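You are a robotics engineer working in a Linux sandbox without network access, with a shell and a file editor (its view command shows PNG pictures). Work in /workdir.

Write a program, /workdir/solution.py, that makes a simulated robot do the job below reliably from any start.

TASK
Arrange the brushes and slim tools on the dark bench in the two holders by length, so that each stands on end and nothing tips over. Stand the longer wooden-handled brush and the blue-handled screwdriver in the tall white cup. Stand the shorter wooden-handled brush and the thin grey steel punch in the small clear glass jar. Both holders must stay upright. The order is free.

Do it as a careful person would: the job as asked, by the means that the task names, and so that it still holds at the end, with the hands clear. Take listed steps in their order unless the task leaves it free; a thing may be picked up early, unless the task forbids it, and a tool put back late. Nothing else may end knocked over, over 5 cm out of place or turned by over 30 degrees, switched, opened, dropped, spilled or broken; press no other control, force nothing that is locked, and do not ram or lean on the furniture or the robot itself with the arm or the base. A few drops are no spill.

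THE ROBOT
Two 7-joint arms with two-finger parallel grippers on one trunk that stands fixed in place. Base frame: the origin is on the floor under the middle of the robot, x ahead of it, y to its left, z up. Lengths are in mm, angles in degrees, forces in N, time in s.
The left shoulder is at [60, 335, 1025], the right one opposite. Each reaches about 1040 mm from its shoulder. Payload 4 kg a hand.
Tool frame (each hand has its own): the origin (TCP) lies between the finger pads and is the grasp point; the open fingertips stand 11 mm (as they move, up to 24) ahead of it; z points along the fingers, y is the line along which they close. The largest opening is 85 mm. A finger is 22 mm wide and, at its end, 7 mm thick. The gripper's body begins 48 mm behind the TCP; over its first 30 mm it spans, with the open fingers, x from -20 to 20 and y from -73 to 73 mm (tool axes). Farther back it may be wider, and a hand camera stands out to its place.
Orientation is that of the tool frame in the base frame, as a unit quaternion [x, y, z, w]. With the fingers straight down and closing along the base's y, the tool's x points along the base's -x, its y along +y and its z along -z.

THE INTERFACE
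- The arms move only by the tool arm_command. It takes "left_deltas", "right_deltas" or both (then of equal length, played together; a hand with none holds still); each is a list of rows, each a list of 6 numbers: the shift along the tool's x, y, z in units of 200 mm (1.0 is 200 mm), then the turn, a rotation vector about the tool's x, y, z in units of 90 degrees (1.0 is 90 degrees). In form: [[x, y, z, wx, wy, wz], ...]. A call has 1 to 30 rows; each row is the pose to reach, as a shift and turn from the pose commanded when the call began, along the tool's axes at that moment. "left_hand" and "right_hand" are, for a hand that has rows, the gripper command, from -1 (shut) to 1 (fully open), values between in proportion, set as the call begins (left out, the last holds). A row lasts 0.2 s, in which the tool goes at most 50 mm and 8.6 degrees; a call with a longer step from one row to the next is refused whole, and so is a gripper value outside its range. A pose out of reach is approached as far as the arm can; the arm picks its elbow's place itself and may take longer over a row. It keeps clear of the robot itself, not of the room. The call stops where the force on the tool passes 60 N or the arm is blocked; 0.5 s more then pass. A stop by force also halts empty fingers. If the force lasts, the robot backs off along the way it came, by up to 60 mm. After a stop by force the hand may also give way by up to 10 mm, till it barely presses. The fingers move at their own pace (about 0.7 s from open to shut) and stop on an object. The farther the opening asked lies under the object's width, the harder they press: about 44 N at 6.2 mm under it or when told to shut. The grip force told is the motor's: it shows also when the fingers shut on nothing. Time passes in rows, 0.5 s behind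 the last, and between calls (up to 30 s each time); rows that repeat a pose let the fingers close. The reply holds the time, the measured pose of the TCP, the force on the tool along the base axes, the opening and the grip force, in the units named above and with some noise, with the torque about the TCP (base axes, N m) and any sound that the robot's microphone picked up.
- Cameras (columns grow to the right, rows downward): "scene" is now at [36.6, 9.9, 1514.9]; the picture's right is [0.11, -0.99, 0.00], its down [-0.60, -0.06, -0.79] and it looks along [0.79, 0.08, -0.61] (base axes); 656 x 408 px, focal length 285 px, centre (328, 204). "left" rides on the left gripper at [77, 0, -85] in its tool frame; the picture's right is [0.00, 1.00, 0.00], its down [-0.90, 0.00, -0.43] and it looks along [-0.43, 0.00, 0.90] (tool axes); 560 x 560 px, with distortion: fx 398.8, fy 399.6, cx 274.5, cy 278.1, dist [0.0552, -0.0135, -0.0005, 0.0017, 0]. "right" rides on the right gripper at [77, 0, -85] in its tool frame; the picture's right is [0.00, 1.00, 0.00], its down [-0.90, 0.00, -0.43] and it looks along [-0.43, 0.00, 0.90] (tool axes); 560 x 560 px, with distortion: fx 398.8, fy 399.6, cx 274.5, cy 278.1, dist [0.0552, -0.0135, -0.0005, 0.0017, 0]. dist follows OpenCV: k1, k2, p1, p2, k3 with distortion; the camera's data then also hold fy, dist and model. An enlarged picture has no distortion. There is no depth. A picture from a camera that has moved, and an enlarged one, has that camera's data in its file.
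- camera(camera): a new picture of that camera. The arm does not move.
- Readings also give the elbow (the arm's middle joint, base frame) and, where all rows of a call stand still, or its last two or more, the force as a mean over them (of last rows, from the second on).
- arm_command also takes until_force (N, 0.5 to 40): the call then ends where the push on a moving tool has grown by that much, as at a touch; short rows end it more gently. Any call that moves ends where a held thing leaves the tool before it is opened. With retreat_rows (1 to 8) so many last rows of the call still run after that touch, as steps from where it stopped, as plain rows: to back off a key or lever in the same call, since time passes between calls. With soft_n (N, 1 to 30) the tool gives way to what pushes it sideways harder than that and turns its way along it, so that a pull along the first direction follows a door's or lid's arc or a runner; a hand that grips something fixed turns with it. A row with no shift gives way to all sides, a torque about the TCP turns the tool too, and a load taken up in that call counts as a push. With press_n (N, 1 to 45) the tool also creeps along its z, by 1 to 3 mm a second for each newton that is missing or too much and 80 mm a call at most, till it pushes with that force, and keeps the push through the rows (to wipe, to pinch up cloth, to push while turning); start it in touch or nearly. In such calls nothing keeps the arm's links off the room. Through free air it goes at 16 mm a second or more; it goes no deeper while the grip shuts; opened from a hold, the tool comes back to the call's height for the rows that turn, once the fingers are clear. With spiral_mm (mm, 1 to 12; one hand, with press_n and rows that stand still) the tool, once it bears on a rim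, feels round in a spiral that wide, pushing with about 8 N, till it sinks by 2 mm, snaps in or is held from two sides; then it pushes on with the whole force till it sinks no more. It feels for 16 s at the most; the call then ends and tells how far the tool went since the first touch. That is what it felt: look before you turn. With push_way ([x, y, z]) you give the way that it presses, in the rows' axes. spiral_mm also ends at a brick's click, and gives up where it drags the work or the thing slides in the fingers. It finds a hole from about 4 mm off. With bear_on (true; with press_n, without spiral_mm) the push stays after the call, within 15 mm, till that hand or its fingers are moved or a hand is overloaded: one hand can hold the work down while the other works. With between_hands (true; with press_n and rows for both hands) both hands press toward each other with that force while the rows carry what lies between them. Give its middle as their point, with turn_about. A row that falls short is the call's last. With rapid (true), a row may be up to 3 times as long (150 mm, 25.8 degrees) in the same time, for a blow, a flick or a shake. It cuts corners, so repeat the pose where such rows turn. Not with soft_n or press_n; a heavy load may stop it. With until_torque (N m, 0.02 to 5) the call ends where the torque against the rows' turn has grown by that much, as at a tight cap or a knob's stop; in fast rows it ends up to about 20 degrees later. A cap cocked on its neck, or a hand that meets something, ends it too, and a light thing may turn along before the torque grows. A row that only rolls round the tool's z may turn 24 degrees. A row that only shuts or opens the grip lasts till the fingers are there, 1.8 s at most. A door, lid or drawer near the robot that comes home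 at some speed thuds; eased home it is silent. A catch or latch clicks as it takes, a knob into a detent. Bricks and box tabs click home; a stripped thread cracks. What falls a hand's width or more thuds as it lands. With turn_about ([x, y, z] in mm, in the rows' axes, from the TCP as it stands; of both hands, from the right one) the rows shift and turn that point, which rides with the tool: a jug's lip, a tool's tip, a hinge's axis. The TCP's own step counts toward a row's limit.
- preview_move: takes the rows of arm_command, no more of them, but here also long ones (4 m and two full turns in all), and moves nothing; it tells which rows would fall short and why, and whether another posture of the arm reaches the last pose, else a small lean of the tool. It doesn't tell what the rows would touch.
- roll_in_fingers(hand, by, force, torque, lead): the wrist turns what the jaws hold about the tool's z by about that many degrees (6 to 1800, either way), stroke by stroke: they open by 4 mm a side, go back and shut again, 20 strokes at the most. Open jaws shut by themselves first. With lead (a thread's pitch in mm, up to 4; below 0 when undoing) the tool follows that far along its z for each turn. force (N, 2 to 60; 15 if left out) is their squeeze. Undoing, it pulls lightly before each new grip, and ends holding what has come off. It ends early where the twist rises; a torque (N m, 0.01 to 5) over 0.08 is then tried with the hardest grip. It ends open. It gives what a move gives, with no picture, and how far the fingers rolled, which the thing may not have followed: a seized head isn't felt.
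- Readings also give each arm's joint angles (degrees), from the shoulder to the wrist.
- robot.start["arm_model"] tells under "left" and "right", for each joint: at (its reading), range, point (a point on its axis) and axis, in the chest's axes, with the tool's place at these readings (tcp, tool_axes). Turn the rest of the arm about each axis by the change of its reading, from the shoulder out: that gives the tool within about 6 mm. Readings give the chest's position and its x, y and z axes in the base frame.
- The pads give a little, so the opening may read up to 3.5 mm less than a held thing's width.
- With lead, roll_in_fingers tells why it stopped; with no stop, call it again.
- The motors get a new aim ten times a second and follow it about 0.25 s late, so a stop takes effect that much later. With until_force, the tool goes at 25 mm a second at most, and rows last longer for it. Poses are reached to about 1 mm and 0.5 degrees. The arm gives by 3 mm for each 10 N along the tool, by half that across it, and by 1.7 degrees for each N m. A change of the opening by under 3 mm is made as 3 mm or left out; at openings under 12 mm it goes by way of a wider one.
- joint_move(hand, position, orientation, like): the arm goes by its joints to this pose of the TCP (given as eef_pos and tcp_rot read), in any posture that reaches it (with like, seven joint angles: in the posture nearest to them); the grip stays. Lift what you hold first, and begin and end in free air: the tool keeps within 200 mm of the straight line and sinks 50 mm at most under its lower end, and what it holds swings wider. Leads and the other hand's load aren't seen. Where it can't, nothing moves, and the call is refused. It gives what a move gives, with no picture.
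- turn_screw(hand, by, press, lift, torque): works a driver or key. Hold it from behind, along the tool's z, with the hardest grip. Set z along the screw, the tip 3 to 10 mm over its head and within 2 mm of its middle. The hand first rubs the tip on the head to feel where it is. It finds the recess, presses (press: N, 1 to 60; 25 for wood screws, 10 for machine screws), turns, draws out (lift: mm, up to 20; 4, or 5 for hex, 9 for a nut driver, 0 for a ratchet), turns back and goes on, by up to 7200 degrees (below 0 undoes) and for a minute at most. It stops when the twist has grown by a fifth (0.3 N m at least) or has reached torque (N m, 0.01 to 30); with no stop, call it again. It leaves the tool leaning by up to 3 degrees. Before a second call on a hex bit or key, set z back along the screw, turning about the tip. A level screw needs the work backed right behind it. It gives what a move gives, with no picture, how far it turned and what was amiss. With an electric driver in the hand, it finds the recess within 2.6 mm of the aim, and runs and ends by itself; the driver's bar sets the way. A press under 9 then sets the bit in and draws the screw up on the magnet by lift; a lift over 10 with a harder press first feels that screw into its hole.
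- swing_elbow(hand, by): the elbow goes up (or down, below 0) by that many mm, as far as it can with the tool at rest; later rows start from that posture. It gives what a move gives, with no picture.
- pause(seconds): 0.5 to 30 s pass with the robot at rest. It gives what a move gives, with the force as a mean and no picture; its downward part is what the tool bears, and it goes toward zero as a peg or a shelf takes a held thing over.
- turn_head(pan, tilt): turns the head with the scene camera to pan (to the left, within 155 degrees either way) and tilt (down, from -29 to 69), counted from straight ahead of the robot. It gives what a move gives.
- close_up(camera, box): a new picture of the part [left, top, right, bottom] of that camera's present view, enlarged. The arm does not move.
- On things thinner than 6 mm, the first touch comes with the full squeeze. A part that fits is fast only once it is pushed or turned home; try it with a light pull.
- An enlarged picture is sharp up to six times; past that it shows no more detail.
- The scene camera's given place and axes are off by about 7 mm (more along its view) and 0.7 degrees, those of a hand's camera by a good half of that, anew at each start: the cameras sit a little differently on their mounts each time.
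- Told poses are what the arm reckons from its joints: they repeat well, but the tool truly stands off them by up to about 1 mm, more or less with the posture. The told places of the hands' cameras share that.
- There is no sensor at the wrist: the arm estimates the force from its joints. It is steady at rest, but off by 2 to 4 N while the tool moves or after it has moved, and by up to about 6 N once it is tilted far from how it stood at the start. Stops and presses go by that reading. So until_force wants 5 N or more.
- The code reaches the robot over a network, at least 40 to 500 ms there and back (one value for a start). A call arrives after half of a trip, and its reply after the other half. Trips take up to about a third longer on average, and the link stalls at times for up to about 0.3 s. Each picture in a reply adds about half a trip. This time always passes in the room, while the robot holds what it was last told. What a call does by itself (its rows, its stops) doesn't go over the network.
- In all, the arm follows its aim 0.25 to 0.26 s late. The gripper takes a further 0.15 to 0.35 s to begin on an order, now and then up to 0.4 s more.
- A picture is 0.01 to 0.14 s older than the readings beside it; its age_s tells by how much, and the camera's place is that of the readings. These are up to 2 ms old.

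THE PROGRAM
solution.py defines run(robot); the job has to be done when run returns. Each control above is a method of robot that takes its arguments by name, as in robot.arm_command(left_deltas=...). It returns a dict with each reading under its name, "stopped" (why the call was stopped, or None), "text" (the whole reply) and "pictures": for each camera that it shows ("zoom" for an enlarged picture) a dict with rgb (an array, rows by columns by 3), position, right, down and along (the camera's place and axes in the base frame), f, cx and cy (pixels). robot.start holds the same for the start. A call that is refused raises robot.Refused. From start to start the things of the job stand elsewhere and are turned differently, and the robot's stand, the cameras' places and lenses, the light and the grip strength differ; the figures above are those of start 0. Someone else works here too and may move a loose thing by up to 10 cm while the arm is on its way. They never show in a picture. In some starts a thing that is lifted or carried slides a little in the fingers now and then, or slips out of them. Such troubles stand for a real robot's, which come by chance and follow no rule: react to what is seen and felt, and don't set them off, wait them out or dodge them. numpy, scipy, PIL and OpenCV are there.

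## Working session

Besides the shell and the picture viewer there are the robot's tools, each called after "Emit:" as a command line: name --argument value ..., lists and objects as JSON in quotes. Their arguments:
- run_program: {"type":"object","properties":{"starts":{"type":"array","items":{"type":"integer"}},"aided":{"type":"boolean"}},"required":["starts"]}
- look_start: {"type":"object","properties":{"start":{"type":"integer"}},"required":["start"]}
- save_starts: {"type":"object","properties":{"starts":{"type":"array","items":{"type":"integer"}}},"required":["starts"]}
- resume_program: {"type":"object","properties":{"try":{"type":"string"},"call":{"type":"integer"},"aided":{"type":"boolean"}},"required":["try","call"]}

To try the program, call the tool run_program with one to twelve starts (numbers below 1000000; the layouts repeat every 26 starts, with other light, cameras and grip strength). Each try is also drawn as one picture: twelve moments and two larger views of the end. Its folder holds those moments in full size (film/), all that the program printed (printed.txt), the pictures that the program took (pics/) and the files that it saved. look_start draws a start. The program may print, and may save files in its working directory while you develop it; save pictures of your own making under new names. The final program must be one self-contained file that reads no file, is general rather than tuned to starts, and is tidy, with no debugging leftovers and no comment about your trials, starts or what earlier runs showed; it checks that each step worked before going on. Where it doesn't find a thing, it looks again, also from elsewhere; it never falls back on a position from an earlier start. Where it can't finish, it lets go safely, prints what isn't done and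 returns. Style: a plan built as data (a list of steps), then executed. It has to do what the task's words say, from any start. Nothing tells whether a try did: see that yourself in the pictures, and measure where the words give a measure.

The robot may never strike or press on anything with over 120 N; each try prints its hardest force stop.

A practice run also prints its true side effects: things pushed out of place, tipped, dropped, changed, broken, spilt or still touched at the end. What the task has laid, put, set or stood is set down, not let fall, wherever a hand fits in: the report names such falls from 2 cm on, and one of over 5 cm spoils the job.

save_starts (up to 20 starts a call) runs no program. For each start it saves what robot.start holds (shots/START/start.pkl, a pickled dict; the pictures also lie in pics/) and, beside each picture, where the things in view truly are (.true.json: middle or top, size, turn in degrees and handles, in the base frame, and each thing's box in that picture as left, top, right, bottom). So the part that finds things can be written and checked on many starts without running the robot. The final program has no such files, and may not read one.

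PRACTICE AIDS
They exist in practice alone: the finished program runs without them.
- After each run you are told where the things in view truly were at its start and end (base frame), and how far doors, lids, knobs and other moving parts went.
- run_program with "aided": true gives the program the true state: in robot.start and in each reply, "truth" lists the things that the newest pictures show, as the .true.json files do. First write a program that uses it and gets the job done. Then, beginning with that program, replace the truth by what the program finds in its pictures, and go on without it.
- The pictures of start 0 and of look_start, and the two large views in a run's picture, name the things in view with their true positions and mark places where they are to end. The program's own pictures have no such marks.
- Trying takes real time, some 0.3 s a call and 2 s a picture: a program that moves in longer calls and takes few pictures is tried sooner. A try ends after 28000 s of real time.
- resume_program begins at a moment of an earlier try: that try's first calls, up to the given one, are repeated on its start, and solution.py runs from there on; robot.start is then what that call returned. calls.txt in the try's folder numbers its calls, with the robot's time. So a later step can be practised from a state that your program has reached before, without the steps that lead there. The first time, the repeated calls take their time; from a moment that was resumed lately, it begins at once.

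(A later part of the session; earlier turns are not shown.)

Emit:
run_program --starts '[0,4,7,8,10,11]' --aided true

```text
start 0: the program ran to its end; ended at 435 s after 208 calls; force stops 0; side effects: none; picture: runs/010_start0/film.png
truly, at the start (base frame, mm): paste brush middle [651.0, 88.0, 872.0], turned -61.0 degrees; catch jar middle [962.0, 172.0, 905.0], turned 141.0 degrees; pin punch middle [569.0, 246.0, 865.0], turned -142.0 degrees; brass brush middle [697.0, -305.0, 875.0], turned -129.0 degrees; condensate cup middle [780.0, 150.0, 935.0], turned 145.0 degrees; screwdriver middle [552.0, 65.0, 872.0], turned -70.0 degrees
truly, at the end (base frame, mm): paste brush middle [965.0, 181.0, 929.0], turned -116.0 degrees; catch jar middle [962.0, 172.0, 905.0], turned 141.0 degrees; pin punch middle [948.0, 163.0, 934.0], turned 37.0 degrees; brass brush middle [796.0, 157.0, 963.0], turned 56.0 degrees; condensate cup middle [780.0, 150.0, 935.0], turned 145.0 degrees; screwdriver middle [770.0, 165.0, 953.0], turned -53.0 degrees
20.0]
   look    off [-0.2  0.2  1.4] w 22.0 yaw -127.0 tilt 20 z [1080.0, 1154.0]
   approach off [-0.5 -0.2 -0.1] w 22.0 yaw 36.0 tilt 90 z [1024.0, 1224.0]
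   hover   off [0.2 0.6 0.6] w 22.0 yaw 35.0 tilt 90 z [1023.0, 1224.0]
   half    off [-0.8  0.6  0.5] w 22.0 yaw 32.0 tilt 90 z [948.0, 1148.0]
   deep    off [0.  0.9 0.4] w 22.0 yaw 31.0 tilt 90 z [872.0, 1072.0]
floor True 0.6627607678844925 slack 24.499999999999975
   rest    off [-1.1  0.2  0.5] w 22.0 yaw -48.0 tilt 90 z [864.0, 1065.0]
   away    off [-50.   -3.5 -58. ] w 32.3 yaw -43.0 tilt 89 z [864.0, 1065.0]
   in holder long brush [794.0, 136.0, 964.0] -43.0 89 [864.0, 1065.0] expected [793. 136. 965.]
screwdriver Style(hand='left', foot=1, tilt=35, skew=0, middle=False)
   open    off [ 0.1 -0.1 -0.3] w 46.4 yaw -70.0 tilt 0 z [860.0, 884.0]
   closed  off [ 0.1 -0.1 -0.6] w 27.9 yaw -70.0 tilt 0 z [860.0, 884.0]
   raised  off [-0.5 -0.2 -0.1] w 27.9 yaw -70.0 tilt 0 z [899.0, 924.0]
   lifted  off [ 0.5  0.3 -0.3] w 27.9 yaw -70.0 tilt 0 z [989.0, 1014.0]
   look    off [ 0.5 -0.   0.1] w 27.9 yaw -64.0 tilt 21 z [1079.0, 1146.0]
   in holder long brush [794.0, 136.0, 964.0] -43.0 89 [864.0, 1065.0] expected [793. 136. 965.]
   approach off [ 0.2  0.  -4.7] w 27.9 yaw -49.0 tilt 94 z [1024.0, 1206.0]
   hover   off [-0.  -0.7 -4.6] w 27.9 yaw -49.0 tilt 94 z [1024.0, 1206.0]
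   half    off [ 0.5 -0.2 -5.2] w 27.9 yaw -49.0 tilt 94 z [948.0, 1129.0]
   deep    off [-0.3 -0.5 -5.2] w 27.9 yaw -49.0 tilt 94 z [872.0, 1053.0]
floor True -1.2362954281027214 slack 9.260096536066115
   rest    off [ 0.7  0.3 -4.5] w 27.9 yaw -52.0 tilt 99 z [862.0, 1044.0]
   away    off [ 52.    0.1 -60.6] w 37.6 yaw -53.0 tilt 100 z [862.0, 1044.0]
   in holder short brush [965.0, 181.0, 929.0] -116.0 91 [864.0, 995.0] expected [968. 182. 930.]
   in holder punch [948.0, 163.0, 934.0] 37.0 88 [863.0, 1004.0] expected [949. 163. 934.]
   in holder long brush [796.0, 157.0, 963.0] 56.0 80 [861.0, 1064.0] expected [793. 136. 965.]
   in holder screwdriver [770.0, 165.0, 953.0] -53.0 100 [862.0, 1044.0] expected [767. 168. 953.]
   survey short brush [965.0, 181.0, 929.0] -116.0 91 [864.0, 995.0]
   survey jar [962.0, 172.0, 905.0] 141.0 0 [860.0, 950.0]
   survey punch [948.0, 163.0, 934.0] 37.0 88 [863.0, 1004.0]
   survey long brush [796.0, 157.0, 963.0] 56.0 80 [861.0, 1064.0]
   survey cup [780.0, 150.0, 935.0] 145.0 0 [860.0, 1010.0]
   survey screwdriver [770.0, 165.0, 953.0] -53.0 100 [862.0, 1044.0]

start 4: the program crashed; ended at 116 s after 65 calls; force stops 0; side effects: none; picture: runs/010_start4/film.png
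truly, at the start (base frame, mm): paste brush middle [521.0, 305.0, 872.0], turned 33.0 degrees; catch jar middle [585.0, 195.0, 905.0], turned 60.0 degrees; pin punch middle [808.0, 379.0, 865.0], turned -99.0 degrees; brass brush middle [673.0, -114.0, 875.0], turned 108.0 degrees; condensate cup middle [767.0, 194.0, 935.0], turned -54.0 degrees; screwdriver middle [552.0, 20.0, 872.0], turned 3.0 degrees
truly, at the end (base frame, mm): paste brush middle [582.0, 205.0, 929.0], turned -70.0 degrees; catch jar middle [585.0, 195.0, 905.0], turned 60.0 degrees; brass brush middle [673.0, -114.0, 875.0], turned 108.0 degrees; condensate cup middle [767.0, 194.0, 935.0], turned -54.0 degrees; screwdriver middle [552.0, 20.0, 872.0], turned 3.0 degrees
   survey short brush [521.0, 305.0, 872.0] 33.0 0 [860.0, 884.0]
   survey jar [585.0, 195.0, 905.0] 60.0 0 [860.0, 950.0]
   survey punch [808.0, 379.0, 865.0] -99.0 0 [860.0, 870.0]
   survey long brush [673.0, -114.0, 875.0] 108.0 0 [860.0, 890.0]
   survey cup [767.0, 194.0, 935.0] -54.0 0 [860.0, 1010.0]
   survey screwdriver [552.0, 20.0, 872.0] 3.0 0 [860.0, 884.0]
short brush Style(hand='right', foot=1, tilt=35, skew=0, middle=False)
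   open    off [-0.2  0.3  0.5] w 30.0 yaw 33.0 tilt 0 z [860.0, 884.0]
   closed  off [-0.2  0.3  0.1] w 12.0 yaw 33.0 tilt 0 z [860.0, 884.0]
   raised  off [-0.6  0.5 -0.4] w 12.0 yaw 33.0 tilt 0 z [900.0, 924.0]
   lifted  off [-0.3 -0.  -0.4] w 12.0 yaw 33.0 tilt 0 z [990.0, 1014.0]
   look    off [ 0.3  0.3 -0. ] w 12.0 yaw 15.0 tilt 20 z [1022.0, 1074.0]
   approach off [0.  0.3 0.6] w 12.0 yaw -64.0 tilt 90 z [965.0, 1095.0]
   hover   off [-0.6 -0.4  0. ] w 12.0 yaw -86.0 tilt 90 z [965.0, 1095.0]
   half    off [-0.4 -0.1 -0.1] w 12.0 yaw -91.0 tilt 90 z [919.0, 1049.0]
   deep    off [-0.5 -0.2 -0. ] w 12.0 yaw -89.0 tilt 90 z [873.0, 1003.0]
floor True 3.0342073615943264 slack 11.999999999999973
   rest    off [ 3.4 -0.3 -0.8] w 12.0 yaw -77.0 tilt 91 z [864.0, 995.0]
   away    off [ 49.9  -0.3 -56.8] w 22.0 yaw -70.0 tilt 92 z [864.0, 995.0]
   in holder short brush [582.0, 205.0, 929.0] -70.0 92 [864.0, 995.0] expected [583. 206. 932.]
Traceback (most recent call last):
  File "solution.py", line 927, in run
    job.stand(rod, holder)
    ~~~~~~~~~^^^^^^^^^^^^^
  File "solution.py", line 891, in stand
    print("relay", grip.style)
                   ^^^^^^^^^^
AttributeError: 'NoneType' object has no attribute 'style'

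start 7: the program ran to its end; ended at 362 s after 210 calls; force stops 0; side effects: none; picture: runs/010_start7/film.png
truly, at the start (base frame, mm): paste brush middle [376.0, 391.0, 872.0], turned 49.0 degrees; catch jar middle [306.0, 590.0, 905.0], turned -173.0 degrees; pin punch middle [342.0, 891.0, 865.0], turned 12.0 degrees; brass brush middle [704.0, 435.0, 875.0], turned -91.0 degrees; condensate cup middle [618.0, 599.0, 935.0], turned 81.0 degrees; screwdriver middle [510.0, 513.0, 872.0], turned -26.0 degrees
truly, at the end (base frame, mm): paste brush middle [317.0, 600.0, 929.0], turned 47.0 degrees; catch jar middle [306.0, 590.0, 905.0], turned -173.0 degrees; pin punch middle [291.0, 588.0, 933.0], turned -7.0 degrees; brass brush middle [636.0, 590.0, 964.0], turned -20.0 degrees; condensate cup middle [618.0, 599.0, 935.0], turned 81.0 degrees; screwdriver middle [598.0, 610.0, 954.0], turned -33.0 degrees
z [989.0, 1020.0]
   look    off [0.  1.  0.7] w 22.0 yaw -124.0 tilt 20 z [1080.0, 1154.0]
   approach off [-1.7 -1.1  1.7] w 22.0 yaw 55.0 tilt 90 z [1023.0, 1223.0]
   hover   off [-1.6 -1.3  1.7] w 22.0 yaw 54.0 tilt 90 z [1023.0, 1223.0]
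   half    off [-2.5 -0.8  1.4] w 22.0 yaw 50.0 tilt 90 z [946.0, 1147.0]
   deep    off [-2.3 -0.4  2.2] w 22.0 yaw 46.0 tilt 90 z [870.0, 1070.0]
floor True 2.162760767884265 slack 24.499999999999947
   rest    off [-2.4 -0.7  2.2] w 22.0 yaw -27.0 tilt 90 z [864.0, 1065.0]
   away    off [-50.2  -2.8 -58.3] w 31.6 yaw -20.0 tilt 88 z [863.0, 1065.0]
   in holder long brush [636.0, 590.0, 964.0] -20.0 88 [863.0, 1065.0] expected [634. 590. 967.]
screwdriver Style(hand='left', foot=1, tilt=18, skew=0, middle=False)
   open    off [-0.  -0.2 -0.1] w 46.4 yaw -26.0 tilt 0 z [860.0, 884.0]
   closed  off [ 0.2 -0.4 -0.4] w 28.1 yaw -26.0 tilt 0 z [860.0, 884.0]
   raised  off [ 0.6 -1.  -0.3] w 28.1 yaw -26.0 tilt 0 z [900.0, 924.0]
   lifted  off [ 0.6 -0.4 -0.2] w 28.1 yaw -26.0 tilt 0 z [990.0, 1014.0]
   look    off [-0.1 -0.4 -0.9] w 28.1 yaw 0.0 tilt 33 z [1077.0, 1188.0]
   in holder long brush [636.0, 590.0, 964.0] -20.0 88 [863.0, 1065.0] expected [634. 590. 967.]
   approach off [-0.   0.2 -0.4] w 28.1 yaw 67.0 tilt 90 z [1025.0, 1205.0]
   hover   off [-0.3 -0.3 -0.3] w 28.1 yaw 69.0 tilt 90 z [1025.0, 1205.0]
   half    off [-0.1  0.1 -0.6] w 28.1 yaw 70.0 tilt 90 z [948.0, 1129.0]
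   deep    off [0.8 0.4 1.7] w 27.6 yaw 177.0 tilt 89 z [871.0, 1051.0]
floor True 1.0907554434784288 slack 8.314615718479914
   rest    off [ 1.3 -0.2  2.2] w 27.6 yaw -32.0 tilt 94 z [863.0, 1045.0]
   away    off [ 31.9  -1.3 -62.7] w 38.4 yaw -33.0 tilt 94 z [863.0, 1045.0]
   in holder short brush [317.0, 600.0, 929.0] 47.0 84 [862.0, 995.0] expected [317. 594. 930.]
   in holder punch [291.0, 588.0, 933.0] -7.0 99 [863.0, 1004.0] expected [291. 586. 933.]
   in holder long brush [636.0, 590.0, 964.0] -20.0 88 [863.0, 1065.0] expected [634. 590. 967.]
   in holder screwdriver [598.0, 610.0, 954.0] -33.0 94 [863.0, 1045.0] expected [601. 610. 955.]
   survey short brush [317.0, 600.0, 929.0] 47.0 84 [862.0, 995.0]
   survey jar [306.0, 590.0, 905.0] -173.0 0 [860.0, 950.0]
   survey punch [291.0, 588.0, 933.0] -7.0 99 [863.0, 1004.0]
   survey long brush [636.0, 590.0, 964.0] -20.0 88 [863.0, 1065.0]
   survey cup [618.0, 599.0, 935.0] 81.0 0 [860.0, 1010.0]
   survey screwdriver [598.0, 610.0, 954.0] -33.0 94 [863.0, 1045.0]

start 8: the program ran to its end; ended at 462 s after 240 calls; force stops 0; side effects: none; picture: runs/010_start8/film.png
truly, at the start (base frame, mm): paste brush middle [677.0, 112.0, 872.0], turned -130.0 degrees; catch jar middle [754.0, -92.0, 905.0], turned -11.0 degrees; pin punch middle [765.0, 224.0, 865.0], turned -107.0 degrees; brass brush middle [867.0, -414.0, 875.0], turned -145.0 degrees; condensate cup middle [625.0, -54.0, 935.0], turned 179.0 degrees; screwdriver middle [634.0, -296.0, 872.0], turned 27.0 degrees
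truly, at the end (base frame, mm): paste brush middle [765.0, -78.0, 927.0], turned 54.0 degrees; catch jar middle [754.0, -92.0, 905.0], turned -11.0 degrees; pin punch middle [738.0, -87.0, 934.0], turned -9.0 degrees; brass brush middle [645.0, -57.0, 964.0], turned -14.0 degrees; condensate cup middle [625.0, -54.0, 935.0], turned 179.0 degrees; screwdriver middle [604.0, -49.0, 954.0], turned -16.0 degrees
020.0]
   look    off [-0.2 -0.3  0. ] w 22.1 yaw 90.0 tilt 49 z [1005.0, 1171.0]
   approach off [ 0.2 -0.7 -1.3] w 22.1 yaw -148.0 tilt 90 z [1025.0, 1225.0]
   hover   off [ 0.8 -0.6 -1. ] w 22.1 yaw -143.0 tilt 90 z [1025.0, 1225.0]
   half    off [ 0.9 -0.8 -0.9] w 22.1 yaw -141.0 tilt 90 z [949.0, 1149.0]
   deep    off [ 0.4 -0.5 -1.4] w 22.1 yaw -135.0 tilt 90 z [872.0, 1072.0]
floor True -0.2372392321155985 slack 24.49999999999997
   rest    off [ 0.9 -0.1 -0.5] w 22.1 yaw -17.0 tilt 91 z [864.0, 1065.0]
   away    off [-50.   -4.2 -59.5] w 32.0 yaw -14.0 tilt 90 z [864.0, 1065.0]
   in holder long brush [645.0, -57.0, 964.0] -14.0 90 [864.0, 1065.0] expected [644. -58. 964.]
screwdriver Style(hand='right', foot=1, tilt=35, skew=0, middle=False)
   open    off [ 0.2  0.4 -0.1] w 45.9 yaw 27.0 tilt 0 z [860.0, 884.0]
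   closed  off [ 0.   0.5 -0.5] w 28.1 yaw 28.0 tilt 0 z [860.0, 884.0]
   raised  off [ 0.2  0.2 -0.4] w 28.1 yaw 28.0 tilt 0 z [899.0, 924.0]
   lifted  off [ 0.1  0.4 -0.8] w 28.1 yaw 28.0 tilt 0 z [989.0, 1014.0]
   look    off [0.1 1.3 0.3] w 28.1 yaw 33.0 tilt 21 z [1079.0, 1146.0]
   in holder long brush [645.0, -57.0, 964.0] -14.0 90 [864.0, 1065.0] expected [644. -58. 964.]
   approach off [-1.1  1.9 -1.6] w 28.1 yaw -21.0 tilt 90 z [1025.0, 1206.0]
   hover   off [-1.   1.5 -1.2] w 28.1 yaw -20.0 tilt 90 z [1025.0, 1206.0]
   half    off [-0.6  1.9 -1.6] w 28.1 yaw -20.0 tilt 90 z [950.0, 1131.0]
   deep    off [-0.3  1.4 -1.8] w 28.1 yaw -19.0 tilt 90 z [873.0, 1054.0]
floor True -1.2557851079225202 slack 8.93209290136534
   rest    off [-0.7  1.8 -1.3] w 28.1 yaw -14.0 tilt 93 z [862.0, 1045.0]
   away    off [ 50.5  -0.6 -56.6] w 38.0 yaw -16.0 tilt 94 z [862.0, 1045.0]
   in holder short brush [765.0, -78.0, 927.0] 54.0 76 [861.0, 993.0] expected [765. -97. 928.]
   in holder punch [738.0, -87.0, 934.0] -9.0 88 [863.0, 1004.0] expected [739. -86. 934.]
   in holder long brush [645.0, -57.0, 964.0] -14.0 90 [864.0, 1065.0] expected [644. -58. 964.]
   in holder screwdriver [604.0, -49.0, 954.0] -16.0 94 [862.0, 1045.0] expected [604. -50. 953.]
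   survey short brush [765.0, -78.0, 927.0] 54.0 76 [861.0, 993.0]
   survey jar [754.0, -92.0, 905.0] -11.0 0 [860.0, 950.0]
   survey punch [738.0, -87.0, 934.0] -9.0 88 [863.0, 1004.0]
   survey long brush [645.0, -57.0, 964.0] -14.0 90 [864.0, 1065.0]
   survey cup [625.0, -54.0, 935.0] 179.0 0 [860.0, 1010.0]
   survey screwdriver [604.0, -49.0, 954.0] -16.0 94 [862.0, 1045.0]

start 10: the program ran to its end; ended at 426 s after 233 calls; force stops 0; side effects: none; picture: runs/010_start10/film.png
truly, at the start (base frame, mm): paste brush middle [493.0, 243.0, 872.0], turned 76.0 degrees; catch jar middle [969.0, 139.0, 905.0], turned 46.0 degrees; pin punch middle [592.0, 384.0, 865.0], turned 135.0 degrees; brass brush middle [559.0, -262.0, 875.0], turned 29.0 degrees; condensate cup middle [864.0, -129.0, 935.0], turned -70.0 degrees; screwdriver middle [678.0, 77.0, 872.0], turned -114.0 degrees
truly, at the end (base frame, mm): paste brush middle [971.0, 149.0, 929.0], turned -108.0 degrees; catch jar middle [968.0, 139.0, 905.0], turned 44.0 degrees; pin punch middle [959.0, 126.0, 934.0], turned 59.0 degrees; brass brush middle [892.0, -125.0, 959.0], turned -175.0 degrees; condensate cup middle [864.0, -129.0, 935.0], turned -70.0 degrees; screwdriver middle [850.0, -149.0, 954.0], turned 63.0 degrees
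.2 -1. ] w 22.0 yaw 11.0 tilt 26 z [1077.0, 1174.0]
   approach off [-1.3  0.2 -0.6] w 22.0 yaw -71.0 tilt 90 z [1026.0, 1226.0]
   hover   off [-1.4  0.1 -0. ] w 22.0 yaw -66.0 tilt 90 z [1025.0, 1226.0]
   half    off [-0.4  0.  -0.8] w 22.0 yaw -65.0 tilt 90 z [949.0, 1150.0]
   deep    off [-0.6  0.5 -0.7] w 22.0 yaw -66.0 tilt 90 z [873.0, 1073.0]
floor True -0.9215625981237281 slack 24.499999999999986
   rest    off [-1.4  0.6 -0.3] w 22.0 yaw -98.0 tilt 90 z [864.0, 1065.0]
   away    off [ 48.2   5.9 -89.5] w 31.6 yaw -175.0 tilt 74 z [859.0, 1060.0]
   in holder long brush [892.0, -125.0, 959.0] -175.0 74 [859.0, 1060.0] expected [ 868. -111.  964.]
screwdriver Style(hand='left', foot=1, tilt=10, skew=0, middle=False)
   open    off [ 0.4 -0.  -0.7] w 46.4 yaw -114.0 tilt 0 z [860.0, 884.0]
   closed  off [ 0.3  0.1 -0.7] w 28.1 yaw -114.0 tilt 0 z [860.0, 884.0]
   raised  off [ 0.6 -0.2 -0.3] w 28.1 yaw -114.0 tilt 0 z [900.0, 924.0]
   lifted  off [ 0.6  0.2 -0.6] w 28.1 yaw -114.0 tilt 0 z [990.0, 1014.0]
   look    off [ 0.   1.1 -0.9] w 28.1 yaw -33.0 tilt 40 z [1076.0, 1206.0]
   in holder long brush [892.0, -125.0, 959.0] -175.0 74 [859.0, 1060.0] expected [ 868. -111.  964.]
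   approach off [ 1.9 -0.8 -0.2] w 28.1 yaw -71.0 tilt 90 z [1024.0, 1204.0]
   hover   off [ 0.9 -0.7  0.1] w 28.1 yaw -59.0 tilt 90 z [1024.0, 1204.0]
   half    off [ 1.7 -0.4 -1. ] w 28.1 yaw -52.0 tilt 90 z [947.0, 1127.0]
   deep    off [ 1.1 -1.1 -0.2] w 28.1 yaw -45.0 tilt 90 z [871.0, 1051.0]
floor True 0.5761000699310443 slack 6.66026792065601
   rest    off [ 1.1 -0.3 -0.2] w 28.1 yaw 50.0 tilt 91 z [863.0, 1045.0]
   away    off [ 21.3   0.1 -68.7] w 37.7 yaw 63.0 tilt 91 z [863.0, 1045.0]
   in holder short brush [971.0, 149.0, 929.0] -108.0 91 [864.0, 995.0] expected [974. 149. 930.]
   in holder punch [959.0, 126.0, 934.0] 59.0 95 [864.0, 1004.0] expected [960. 126. 933.]
   in holder long brush [892.0, -125.0, 959.0] -175.0 74 [859.0, 1060.0] expected [ 868. -111.  964.]
   in holder screwdriver [850.0, -149.0, 954.0] 63.0 91 [863.0, 1045.0] expected [ 850. -147.  955.]
   survey short brush [971.0, 149.0, 929.0] -108.0 91 [864.0, 995.0]
   survey jar [968.0, 139.0, 905.0] 44.0 0 [860.0, 950.0]
   survey punch [959.0, 126.0, 934.0] 59.0 95 [864.0, 1004.0]
   survey long brush [892.0, -125.0, 959.0] -175.0 74 [859.0, 1060.0]
   survey cup [864.0, -129.0, 935.0] -70.0 0 [860.0, 1010.0]
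   survey screwdriver [850.0, -149.0, 954.0] 63.0 91 [863.0, 1045.0]

start 11: the program crashed; ended at 164 s after 79 calls; force stops 0; side effects: punch is still touched; picture: runs/010_start11/film.png
truly, at the start (base frame, mm): paste brush middle [540.0, 120.0, 872.0], turned 16.0 degrees; catch jar middle [809.0, 115.0, 905.0], turned -153.0 degrees; pin punch middle [806.0, 404.0, 865.0], turned -102.0 degrees; brass brush middle [635.0, -436.0, 875.0], turned -155.0 degrees; condensate cup middle [806.0, -190.0, 935.0], turned 2.0 degrees; screwdriver middle [656.0, -92.0, 872.0], turned -86.0 degrees
truly, at the end (base frame, mm): paste brush middle [817.0, 105.0, 929.0], turned 98.0 degrees; catch jar middle [809.0, 115.0, 905.0], turned -153.0 degrees; pin punch middle [754.0, 399.0, 995.0], turned -102.0 degrees; brass brush middle [635.0, -436.0, 875.0], turned -155.0 degrees; condensate cup middle [806.0, -190.0, 935.0], turned 2.0 degrees; screwdriver middle [656.0, -92.0, 872.0], turned -86.0 degrees; frost tester middle [920.0, 230.0, 869.0], turned 0.0 degrees
rvey short brush [540.0, 120.0, 872.0] 16.0 0 [860.0, 884.0]
   survey jar [809.0, 115.0, 905.0] -153.0 0 [860.0, 950.0]
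   survey punch [806.0, 404.0, 865.0] -102.0 0 [860.0, 870.0]
   survey long brush [635.0, -436.0, 875.0] -155.0 0 [860.0, 890.0]
   survey cup [806.0, -190.0, 935.0] 2.0 0 [860.0, 1010.0]
   survey screwdriver [656.0, -92.0, 872.0] -86.0 0 [860.0, 884.0]
short brush Style(hand='left', foot=1, tilt=35, skew=0, middle=False)
   open    off [ 0.2 -0.  -0.2] w 30.5 yaw 16.0 tilt 0 z [860.0, 884.0]
   closed  off [ 0.2  0.1 -0.6] w 12.0 yaw 16.0 tilt 0 z [860.0, 884.0]
   raised  off [ 0.7  0.  -0.3] w 12.0 yaw 16.0 tilt 0 z [900.0, 924.0]
   lifted  off [ 0.6 -0.2 -2.4] w 12.0 yaw 16.0 tilt 2 z [985.0, 1014.0]
   look    off [ 0.4  0.4 -2.3] w 12.0 yaw 32.0 tilt 19 z [1022.0, 1070.0]
   approach off [ 1.   0.2 -2.5] w 12.0 yaw 19.0 tilt 93 z [964.0, 1095.0]
   hover   off [ 0.5  0.1 -1.9] w 12.0 yaw 19.0 tilt 92 z [964.0, 1095.0]
   half    off [-0.2  0.2 -2.5] w 12.0 yaw 18.0 tilt 93 z [918.0, 1049.0]
   deep    off [ 0.3 -0.2 -2.7] w 12.0 yaw 18.0 tilt 92 z [871.0, 1002.0]
floor True 0.6342073615938943 slack 11.999999999999961
   rest    off [ 0.1 -0.3 -3.1] w 12.0 yaw 94.0 tilt 93 z [864.0, 995.0]
   away    off [ 50.1   2.  -61.4] w 22.1 yaw 98.0 tilt 92 z [864.0, 995.0]
   in holder short brush [817.0, 105.0, 929.0] 98.0 92 [864.0, 995.0] expected [813. 104. 930.]
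relay Style(hand='left', foot=-1, tilt=43, skew=0, middle=True)
touch True -1.2007415398713874
   open    off [-0.2 -0.1  0.1] w 30.5 yaw -102.0 tilt 0 z [860.0, 870.0]
   closed  off [-0.3 -0.2 -0. ] w 12.0 yaw -102.0 tilt 0 z [860.0, 870.0]
   raised  off [-0.2 -0.4 -0.3] w 12.0 yaw -102.0 tilt 0 z [900.0, 910.0]
   lifted  off [-0.2 -0.5 -0.3] w 12.0 yaw -102.0 tilt 0 z [990.0, 1000.0]
Traceback (most recent call last):
  File "solution.py", line 927, in run
    job.stand(rod, holder)
    ~~~~~~~~~^^^^^^^^^^^^^
  File "solution.py", line 892, in stand
    self.lay(self.take(rod, grip), costs)
    ~~~~~~~~^^^^^^^^^^^^^^^^^^^^^^^^^^^^^
  File "solution.py", line 873, in lay
    cost, at, joints = plan_laying(arm.hand, load, self.world, self.eyes.free_spots(), costs, arm.pose @ load.grip)
    ^^^^^^^^^^^^^^^^
TypeError: cannot unpack non-iterable NoneType object
```

```bash
cd /workdir
for s in 0 7 8 10 11; do echo == $s; grep -v survey runs/010_start$s/printed.txt | grep -E "Style|TROUBLE|moved|touch|floor|away|lifted|approach|in holder" | cut -c1-130; done
```

```text
== 0
short brush Style(hand='left', foot=1, tilt=27, skew=0, middle=False)
   lifted  off [-0.2 -0.3 -0.9] w 12.1 yaw -61.0 tilt 0 z [989.0, 1013.0]
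   approach off [0.5 0.7 0.3] w 12.1 yaw 132.0 tilt 90 z [965.0, 1095.0]
floor True 0.9390252116851343 slack 12.109799717564945
   away    off [ 42.7  -0.  -60.2] w 22.0 yaw -116.0 tilt 91 z [864.0, 995.0]
   in holder short brush [965.0, 181.0, 929.0] -116.0 91 [864.0, 995.0] expected [968. 182. 930.]
punch Style(hand='left', foot=1, tilt=10, skew=0, middle=False)
touch True -1.342477577231648
   lifted  off [0.6 0.  0.7] w 10.3 yaw -142.0 tilt 32 z [988.0, 1004.0]
   in holder short brush [965.0, 181.0, 929.0] -116.0 91 [864.0, 995.0] expected [968. 182. 930.]
   approach off [-0.4  0.1  1.1] w 10.3 yaw 105.0 tilt 90 z [965.0, 1105.0]
floor True -0.12639056480861655 slack 5.05670081720033
   away    off [ 22.5   1.1 -68.9] w 22.4 yaw 37.0 tilt 88 z [863.0, 1004.0]
long brush Style(hand='right', foot=-1, tilt=35, skew=0, middle=False)
   lifted  off [ 0.1  0.1 -0.3] w 22.0 yaw -129.0 tilt 0 z [990.0, 1020.0]
   approach off [-0.5 -0.2 -0.1] w 22.0 yaw 36.0 tilt 90 z [1024.0, 1224.0]
floor True 0.6627607678844925 slack 24.499999999999975
   away    off [-50.   -3.5 -58. ] w 32.3 yaw -43.0 tilt 89 z [864.0, 1065.0]
   in holder long brush [794.0, 136.0, 964.0] -43.0 89 [864.0, 1065.0] expected [793. 136. 965.]
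screwdriver Style(hand='left', foot=1, tilt=35, skew=0, middle=False)
   lifted  off [ 0.5  0.3 -0.3] w 27.9 yaw -70.0 tilt 0 z [989.0, 1014.0]
   in holder long brush [794.0, 136.0, 964.0] -43.0 89 [864.0, 1065.0] expected [793. 136. 965.]
   approach off [ 0.2  0.  -4.7] w 27.9 yaw -49.0 tilt 94 z [1024.0, 1206.0]
floor True -1.2362954281027214 slack 9.260096536066115
   away    off [ 52.    0.1 -60.6] w 37.6 yaw -53.0 tilt 100 z [862.0, 1044.0]
   in holder short brush [965.0, 181.0, 929.0] -116.0 91 [864.0, 995.0] expected [968. 182. 930.]
   in holder punch [948.0, 163.0, 934.0] 37.0 88 [863.0, 1004.0] expected [949. 163. 934.]
   in holder long brush [796.0, 157.0, 963.0] 56.0 80 [861.0, 1064.0] expected [793. 136. 965.]
   in holder screwdriver [770.0, 165.0, 953.0] -53.0 100 [862.0, 1044.0] expected [767. 168. 953.]
== 7
short brush Style(hand='left', foot=-1, tilt=35, skew=0, middle=False)
   lifted  off [-1.  -0.1  0.3] w 15.9 yaw 48.0 tilt 1 z [990.0, 1015.0]
   approach off [-0.2  0.   1.3] w 15.9 yaw 44.0 tilt 90 z [963.0, 1094.0]
floor True 0.9012601949266354 slack 12.630683123147003
   away    off [-49.8  -3.8 -61.5] w 26.0 yaw 40.0 tilt 84 z [862.0, 995.0]
   in holder short brush [317.0, 599.0, 929.0] 40.0 84 [862.0, 995.0] expected [317. 594. 930.]
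punch Style(hand='left', foot=1, tilt=35, skew=0, middle=False)
touch True -1.3328202716551232
   lifted  off [ 0.1 -0.4  0.3] w 12.0 yaw 12.0 tilt 0 z [990.0, 1001.0]
   in holder short brush [317.0, 599.0, 929.0] 40.0 84 [862.0, 995.0] expected [317. 594. 930.]
   approach off [-0.1 -0.6 -1.9] w 12.0 yaw -15.0 tilt 93 z [965.0, 1105.0]
floor True -1.1191427805067633 slack 6.934937178231753
   away    off [ 51.5  -1.2 -56.5] w 22.0 yaw -7.0 tilt 99 z [863.0, 1004.0]
long brush Style(hand='left', foot=-1, tilt=35, skew=0, middle=False)
   lifted  off [-0.2  0.5 -0.5] w 22.0 yaw -91.0 tilt 0 z [990.0, 1021.0]
TROUBLE the long brush slipped out of the fingers
long brush Style(hand='left', foot=-1, tilt=35, skew=0, middle=False)
   lifted  off [-0.5  0.7  0.4] w 22.0 yaw -116.0 tilt 0 z [989.0, 1020.0]
   approach off [-1.7 -1.1  1.7] w 22.0 yaw 55.0 tilt 90 z [1023.0, 1223.0]
floor True 2.162760767884265 slack 24.499999999999947
   away    off [-50.2  -2.8 -58.3] w 31.6 yaw -20.0 tilt 88 z [863.0, 1065.0]
   in holder long brush [636.0, 590.0, 964.0] -20.0 88 [863.0, 1065.0] expected [634. 590. 967.]
screwdriver Style(hand='left', foot=1, tilt=18, skew=0, middle=False)
   lifted  off [ 0.6 -0.4 -0.2] w 28.1 yaw -26.0 tilt 0 z [990.0, 1014.0]
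   in holder long brush [636.0, 590.0, 964.0] -20.0 88 [863.0, 1065.0] expected [634. 590. 967.]
   approach off [-0.   0.2 -0.4] w 28.1 yaw 67.0 tilt 90 z [1025.0, 1205.0]
floor True 1.0907554434784288 slack 8.314615718479914
   away    off [ 31.9  -1.3 -62.7] w 38.4 yaw -33.0 tilt 94 z [863.0, 1045.0]
   in holder short brush [317.0, 600.0, 929.0] 47.0 84 [862.0, 995.0] expected [317. 594. 930.]
   in holder punch [291.0, 588.0, 933.0] -7.0 99 [863.0, 1004.0] expected [291. 586. 933.]
   in holder long brush [636.0, 590.0, 964.0] -20.0 88 [863.0, 1065.0] expected [634. 590. 967.]
   in holder screwdriver [598.0, 610.0, 954.0] -33.0 94 [863.0, 1045.0] expected [601. 610. 955.]
== 8
short brush Style(hand='right', foot=-1, tilt=18, skew=0, middle=False)
   lifted  off [-0.3  0.3 -0.1] w 15.8 yaw -130.0 tilt 0 z [990.0, 1014.0]
   approach off [ 0.3 -0.6 -0.4] w 15.8 yaw -73.0 tilt 90 z [965.0, 1095.0]
floor True -0.5660097518644989 slack 12.630683123146998
   away    off [-34.6   4.8 -82.8] w 26.1 yaw 54.0 tilt 76 z [861.0, 993.0]
   in holder short brush [765.0, -78.0, 927.0] 54.0 76 [861.0, 993.0] expected [765. -97. 928.]
relay Style(hand='left', foot=-1, tilt=43, skew=0, middle=True)
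touch True -0.7007415398713874
   lifted  off [-0.4  0.6 -0.4] w 11.9 yaw -107.0 tilt 0 z [990.0, 1001.0]
punch Style(hand='right', foot=1, tilt=10, skew=0, middle=False)
touch True -1.9424775772316707
   lifted  off [-0.1  0.1  0.2] w 10.6 yaw -180.0 tilt 30 z [987.0, 1002.0]
   in holder short brush [765.0, -78.0, 927.0] 54.0 76 [861.0, 993.0] expected [765. -97. 928.]
   approach off [ 0.7  1.1 -0.8] w 10.6 yaw -76.0 tilt 90 z [964.0, 1104.0]
floor True -0.3148752804885362 slack 6.500624892343179
   away    off [ 21.9  -2.5 -69. ] w 22.4 yaw -9.0 tilt 88 z [863.0, 1004.0]
long brush Style(hand='right', foot=-1, tilt=35, skew=0, middle=False)
   lifted  off [ 0.2 -0.2 -0.2] w 22.1 yaw -145.0 tilt 0 z [989.0, 1020.0]
   approach off [ 0.2 -0.7 -1.3] w 22.1 yaw -148.0 tilt 90 z [1025.0, 1225.0]
floor True -0.2372392321155985 slack 24.49999999999997
   away    off [-50.   -4.2 -59.5] w 32.0 yaw -14.0 tilt 90 z [864.0, 1065.0]
   in holder long brush [645.0, -57.0, 964.0] -14.0 90 [864.0, 1065.0] expected [644. -58. 964.]
screwdriver Style(hand='right', foot=1, tilt=35, skew=0, middle=False)
   lifted  off [ 0.1  0.4 -0.8] w 28.1 yaw 28.0 tilt 0 z [989.0, 1014.0]
   in holder long brush [645.0, -57.0, 964.0] -14.0 90 [864.0, 1065.0] expected [644. -58. 964.]
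   approach off [-1.1  1.9 -1.6] w 28.1 yaw -21.0 tilt 90 z [1025.0, 1206.0]
floor True -1.2557851079225202 slack 8.93209290136534
   away    off [ 50.5  -0.6 -56.6] w 38.0 yaw -16.0 tilt 94 z [862.0, 1045.0]
   in holder short brush [765.0, -78.0, 927.0] 54.0 76 [861.0, 993.0] expected [765. -97. 928.]
   in holder punch [738.0, -87.0, 934.0] -9.0 88 [863.0, 1004.0] expected [739. -86. 934.]
   in holder long brush [645.0, -57.0, 964.0] -14.0 90 [864.0, 1065.0] expected [644. -58. 964.]
   in holder screwdriver [604.0, -49.0, 954.0] -16.0 94 [862.0, 1045.0] expected [604. -50. 953.]
== 10
short brush Style(hand='left', foot=1, tilt=35, skew=0, middle=False)
   lifted  off [-0.2 -0.   0.1] w 11.9 yaw 76.0 tilt 0 z [990.0, 1014.0]
   approach off [-0.2 -0.4  0.7] w 11.9 yaw 51.0 tilt 90 z [965.0, 1095.0]
floor True 0.23420736159403077 slack 12.052033215715973
   away    off [ 51.    1.5 -54.8] w 22.3 yaw -108.0 tilt 91 z [864.0, 995.0]
   in holder short brush [971.0, 149.0, 929.0] -108.0 91 [864.0, 995.0] expected [974. 149. 930.]
punch Style(hand='left', foot=1, tilt=10, skew=0, middle=False)
touch True -1.5424775772315797
TROUBLE the punch slipped out of the fingers
   in holder short brush [971.0, 149.0, 929.0] -108.0 91 [864.0, 995.0] expected [974. 149. 930.]
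punch Style(hand='left', foot=1, tilt=10, skew=0, middle=False)
touch True -1.6424775772316025
   lifted  off [0.2 0.3 0.7] w 10.4 yaw 135.0 tilt 31 z [988.0, 1004.0]
   in holder short brush [971.0, 149.0, 929.0] -108.0 91 [864.0, 995.0] expected [974. 149. 930.]
   approach off [-0.4 -1.4  0.5] w 10.4 yaw -121.0 tilt 90 z [965.0, 1105.0]
floor True -1.344497906987499 slack 6.185259780780118
   away    off [ 22.2  -0.3 -68.9] w 21.5 yaw 59.0 tilt 95 z [864.0, 1004.0]
long brush Style(hand='right', foot=1, tilt=27, skew=0, middle=False)
   lifted  off [-0.4  0.6 -0.4] w 22.0 yaw 29.0 tilt 0 z [990.0, 1020.0]
   approach off [-1.3  0.2 -0.6] w 22.0 yaw -71.0 tilt 90 z [1026.0, 1226.0]
floor True -0.9215625981237281 slack 24.499999999999986
   away    off [ 48.2   5.9 -89.5] w 31.6 yaw -175.0 tilt 74 z [859.0, 1060.0]
   in holder long brush [892.0, -125.0, 959.0] -175.0 74 [859.0, 1060.0] expected [ 868. -111.  964.]
screwdriver Style(hand='left', foot=1, tilt=10, skew=0, middle=False)
   lifted  off [ 0.6  0.2 -0.6] w 28.1 yaw -114.0 tilt 0 z [990.0, 1014.0]
   in holder long brush [892.0, -125.0, 959.0] -175.0 74 [859.0, 1060.0] expected [ 868. -111.  964.]
   approach off [ 1.9 -0.8 -0.2] w 28.1 yaw -71.0 tilt 90 z [1024.0, 1204.0]
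floor True 0.5761000699310443 slack 6.66026792065601
   away    off [ 21.3   0.1 -68.7] w 37.7 yaw 63.0 tilt 91 z [863.0, 1045.0]
   in holder short brush [971.0, 149.0, 929.0] -108.0 91 [864.0, 995.0] expected [974. 149. 930.]
   in holder punch [959.0, 126.0, 934.0] 59.0 95 [864.0, 1004.0] expected [960. 126. 933.]
   in holder long brush [892.0, -125.0, 959.0] -175.0 74 [859.0, 1060.0] expected [ 868. -111.  964.]
   in holder screwdriver [850.0, -149.0, 954.0] 63.0 91 [863.0, 1045.0] expected [ 850. -147.  955.]
== 11
short brush Style(hand='left', foot=1, tilt=35, skew=0, middle=False)
   lifted  off [ 0.6 -0.2 -2.4] w 12.0 yaw 16.0 tilt 2 z [985.0, 1014.0]
   approach off [ 1.   0.2 -2.5] w 12.0 yaw 19.0 tilt 93 z [964.0, 1095.0]
floor True 0.6342073615938943 slack 11.999999999999961
   away    off [ 50.1   2.  -61.4] w 22.1 yaw 98.0 tilt 92 z [864.0, 995.0]
   in holder short brush [817.0, 105.0, 929.0] 98.0 92 [864.0, 995.0] expected [813. 104. 930.]
relay Style(hand='left', foot=-1, tilt=43, skew=0, middle=True)
touch True -1.2007415398713874
   lifted  off [-0.2 -0.5 -0.3] w 12.0 yaw -102.0 tilt 0 z [990.0, 1000.0]
```

```bash
cd /workdir && cat > dev/ds.py <<'E'
import pickle,cv2,glob,numpy as np
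from PIL import Image
def load(run,start=None):
    D=pickle.load(open(glob.glob(f'/workdir/runs/{run:03d}_start{"*" if start is None else start}/data.pkl')[0],'rb'))
    for d in D: d['pic']['rgb']=cv2.imdecode(d['pic']['rgb'],1)
    return D
def sheet(ims,cols,path='/workdir/v/a.png',h=400):
    ims=[cv2.resize(i,(int(i.shape[1]*h/i.shape[0]),h),interpolation=cv2.INTER_AREA) for i in ims]
    rows=[np.hstack(ims[i:i+cols]) for i in range(0,len(ims),cols)]; W=max(r.shape[1] for r in rows)
    Image.fromarray(np.vstack([np.pad(r,((0,0),(0,W-r.shape[1]),(0,0))) for r in rows])).save(path)
E
cat > /tmp/s1.py <<'E'
import sys; sys.path.insert(0,'/workdir/dev')
from ds import *
Ds=[load(10,s) for s in (0,4,7,8,10,11)]
sheet([D[0]['pic']['rgb'] for D in Ds],3,h=408)
sheet([d['pic']['rgb'] for D in Ds for d in D[:4] if d['kind']=='tile'],3,h=370,path='/workdir/v/b.png')
E
python3 /tmp/s1.py
```

```text
(no output)
```

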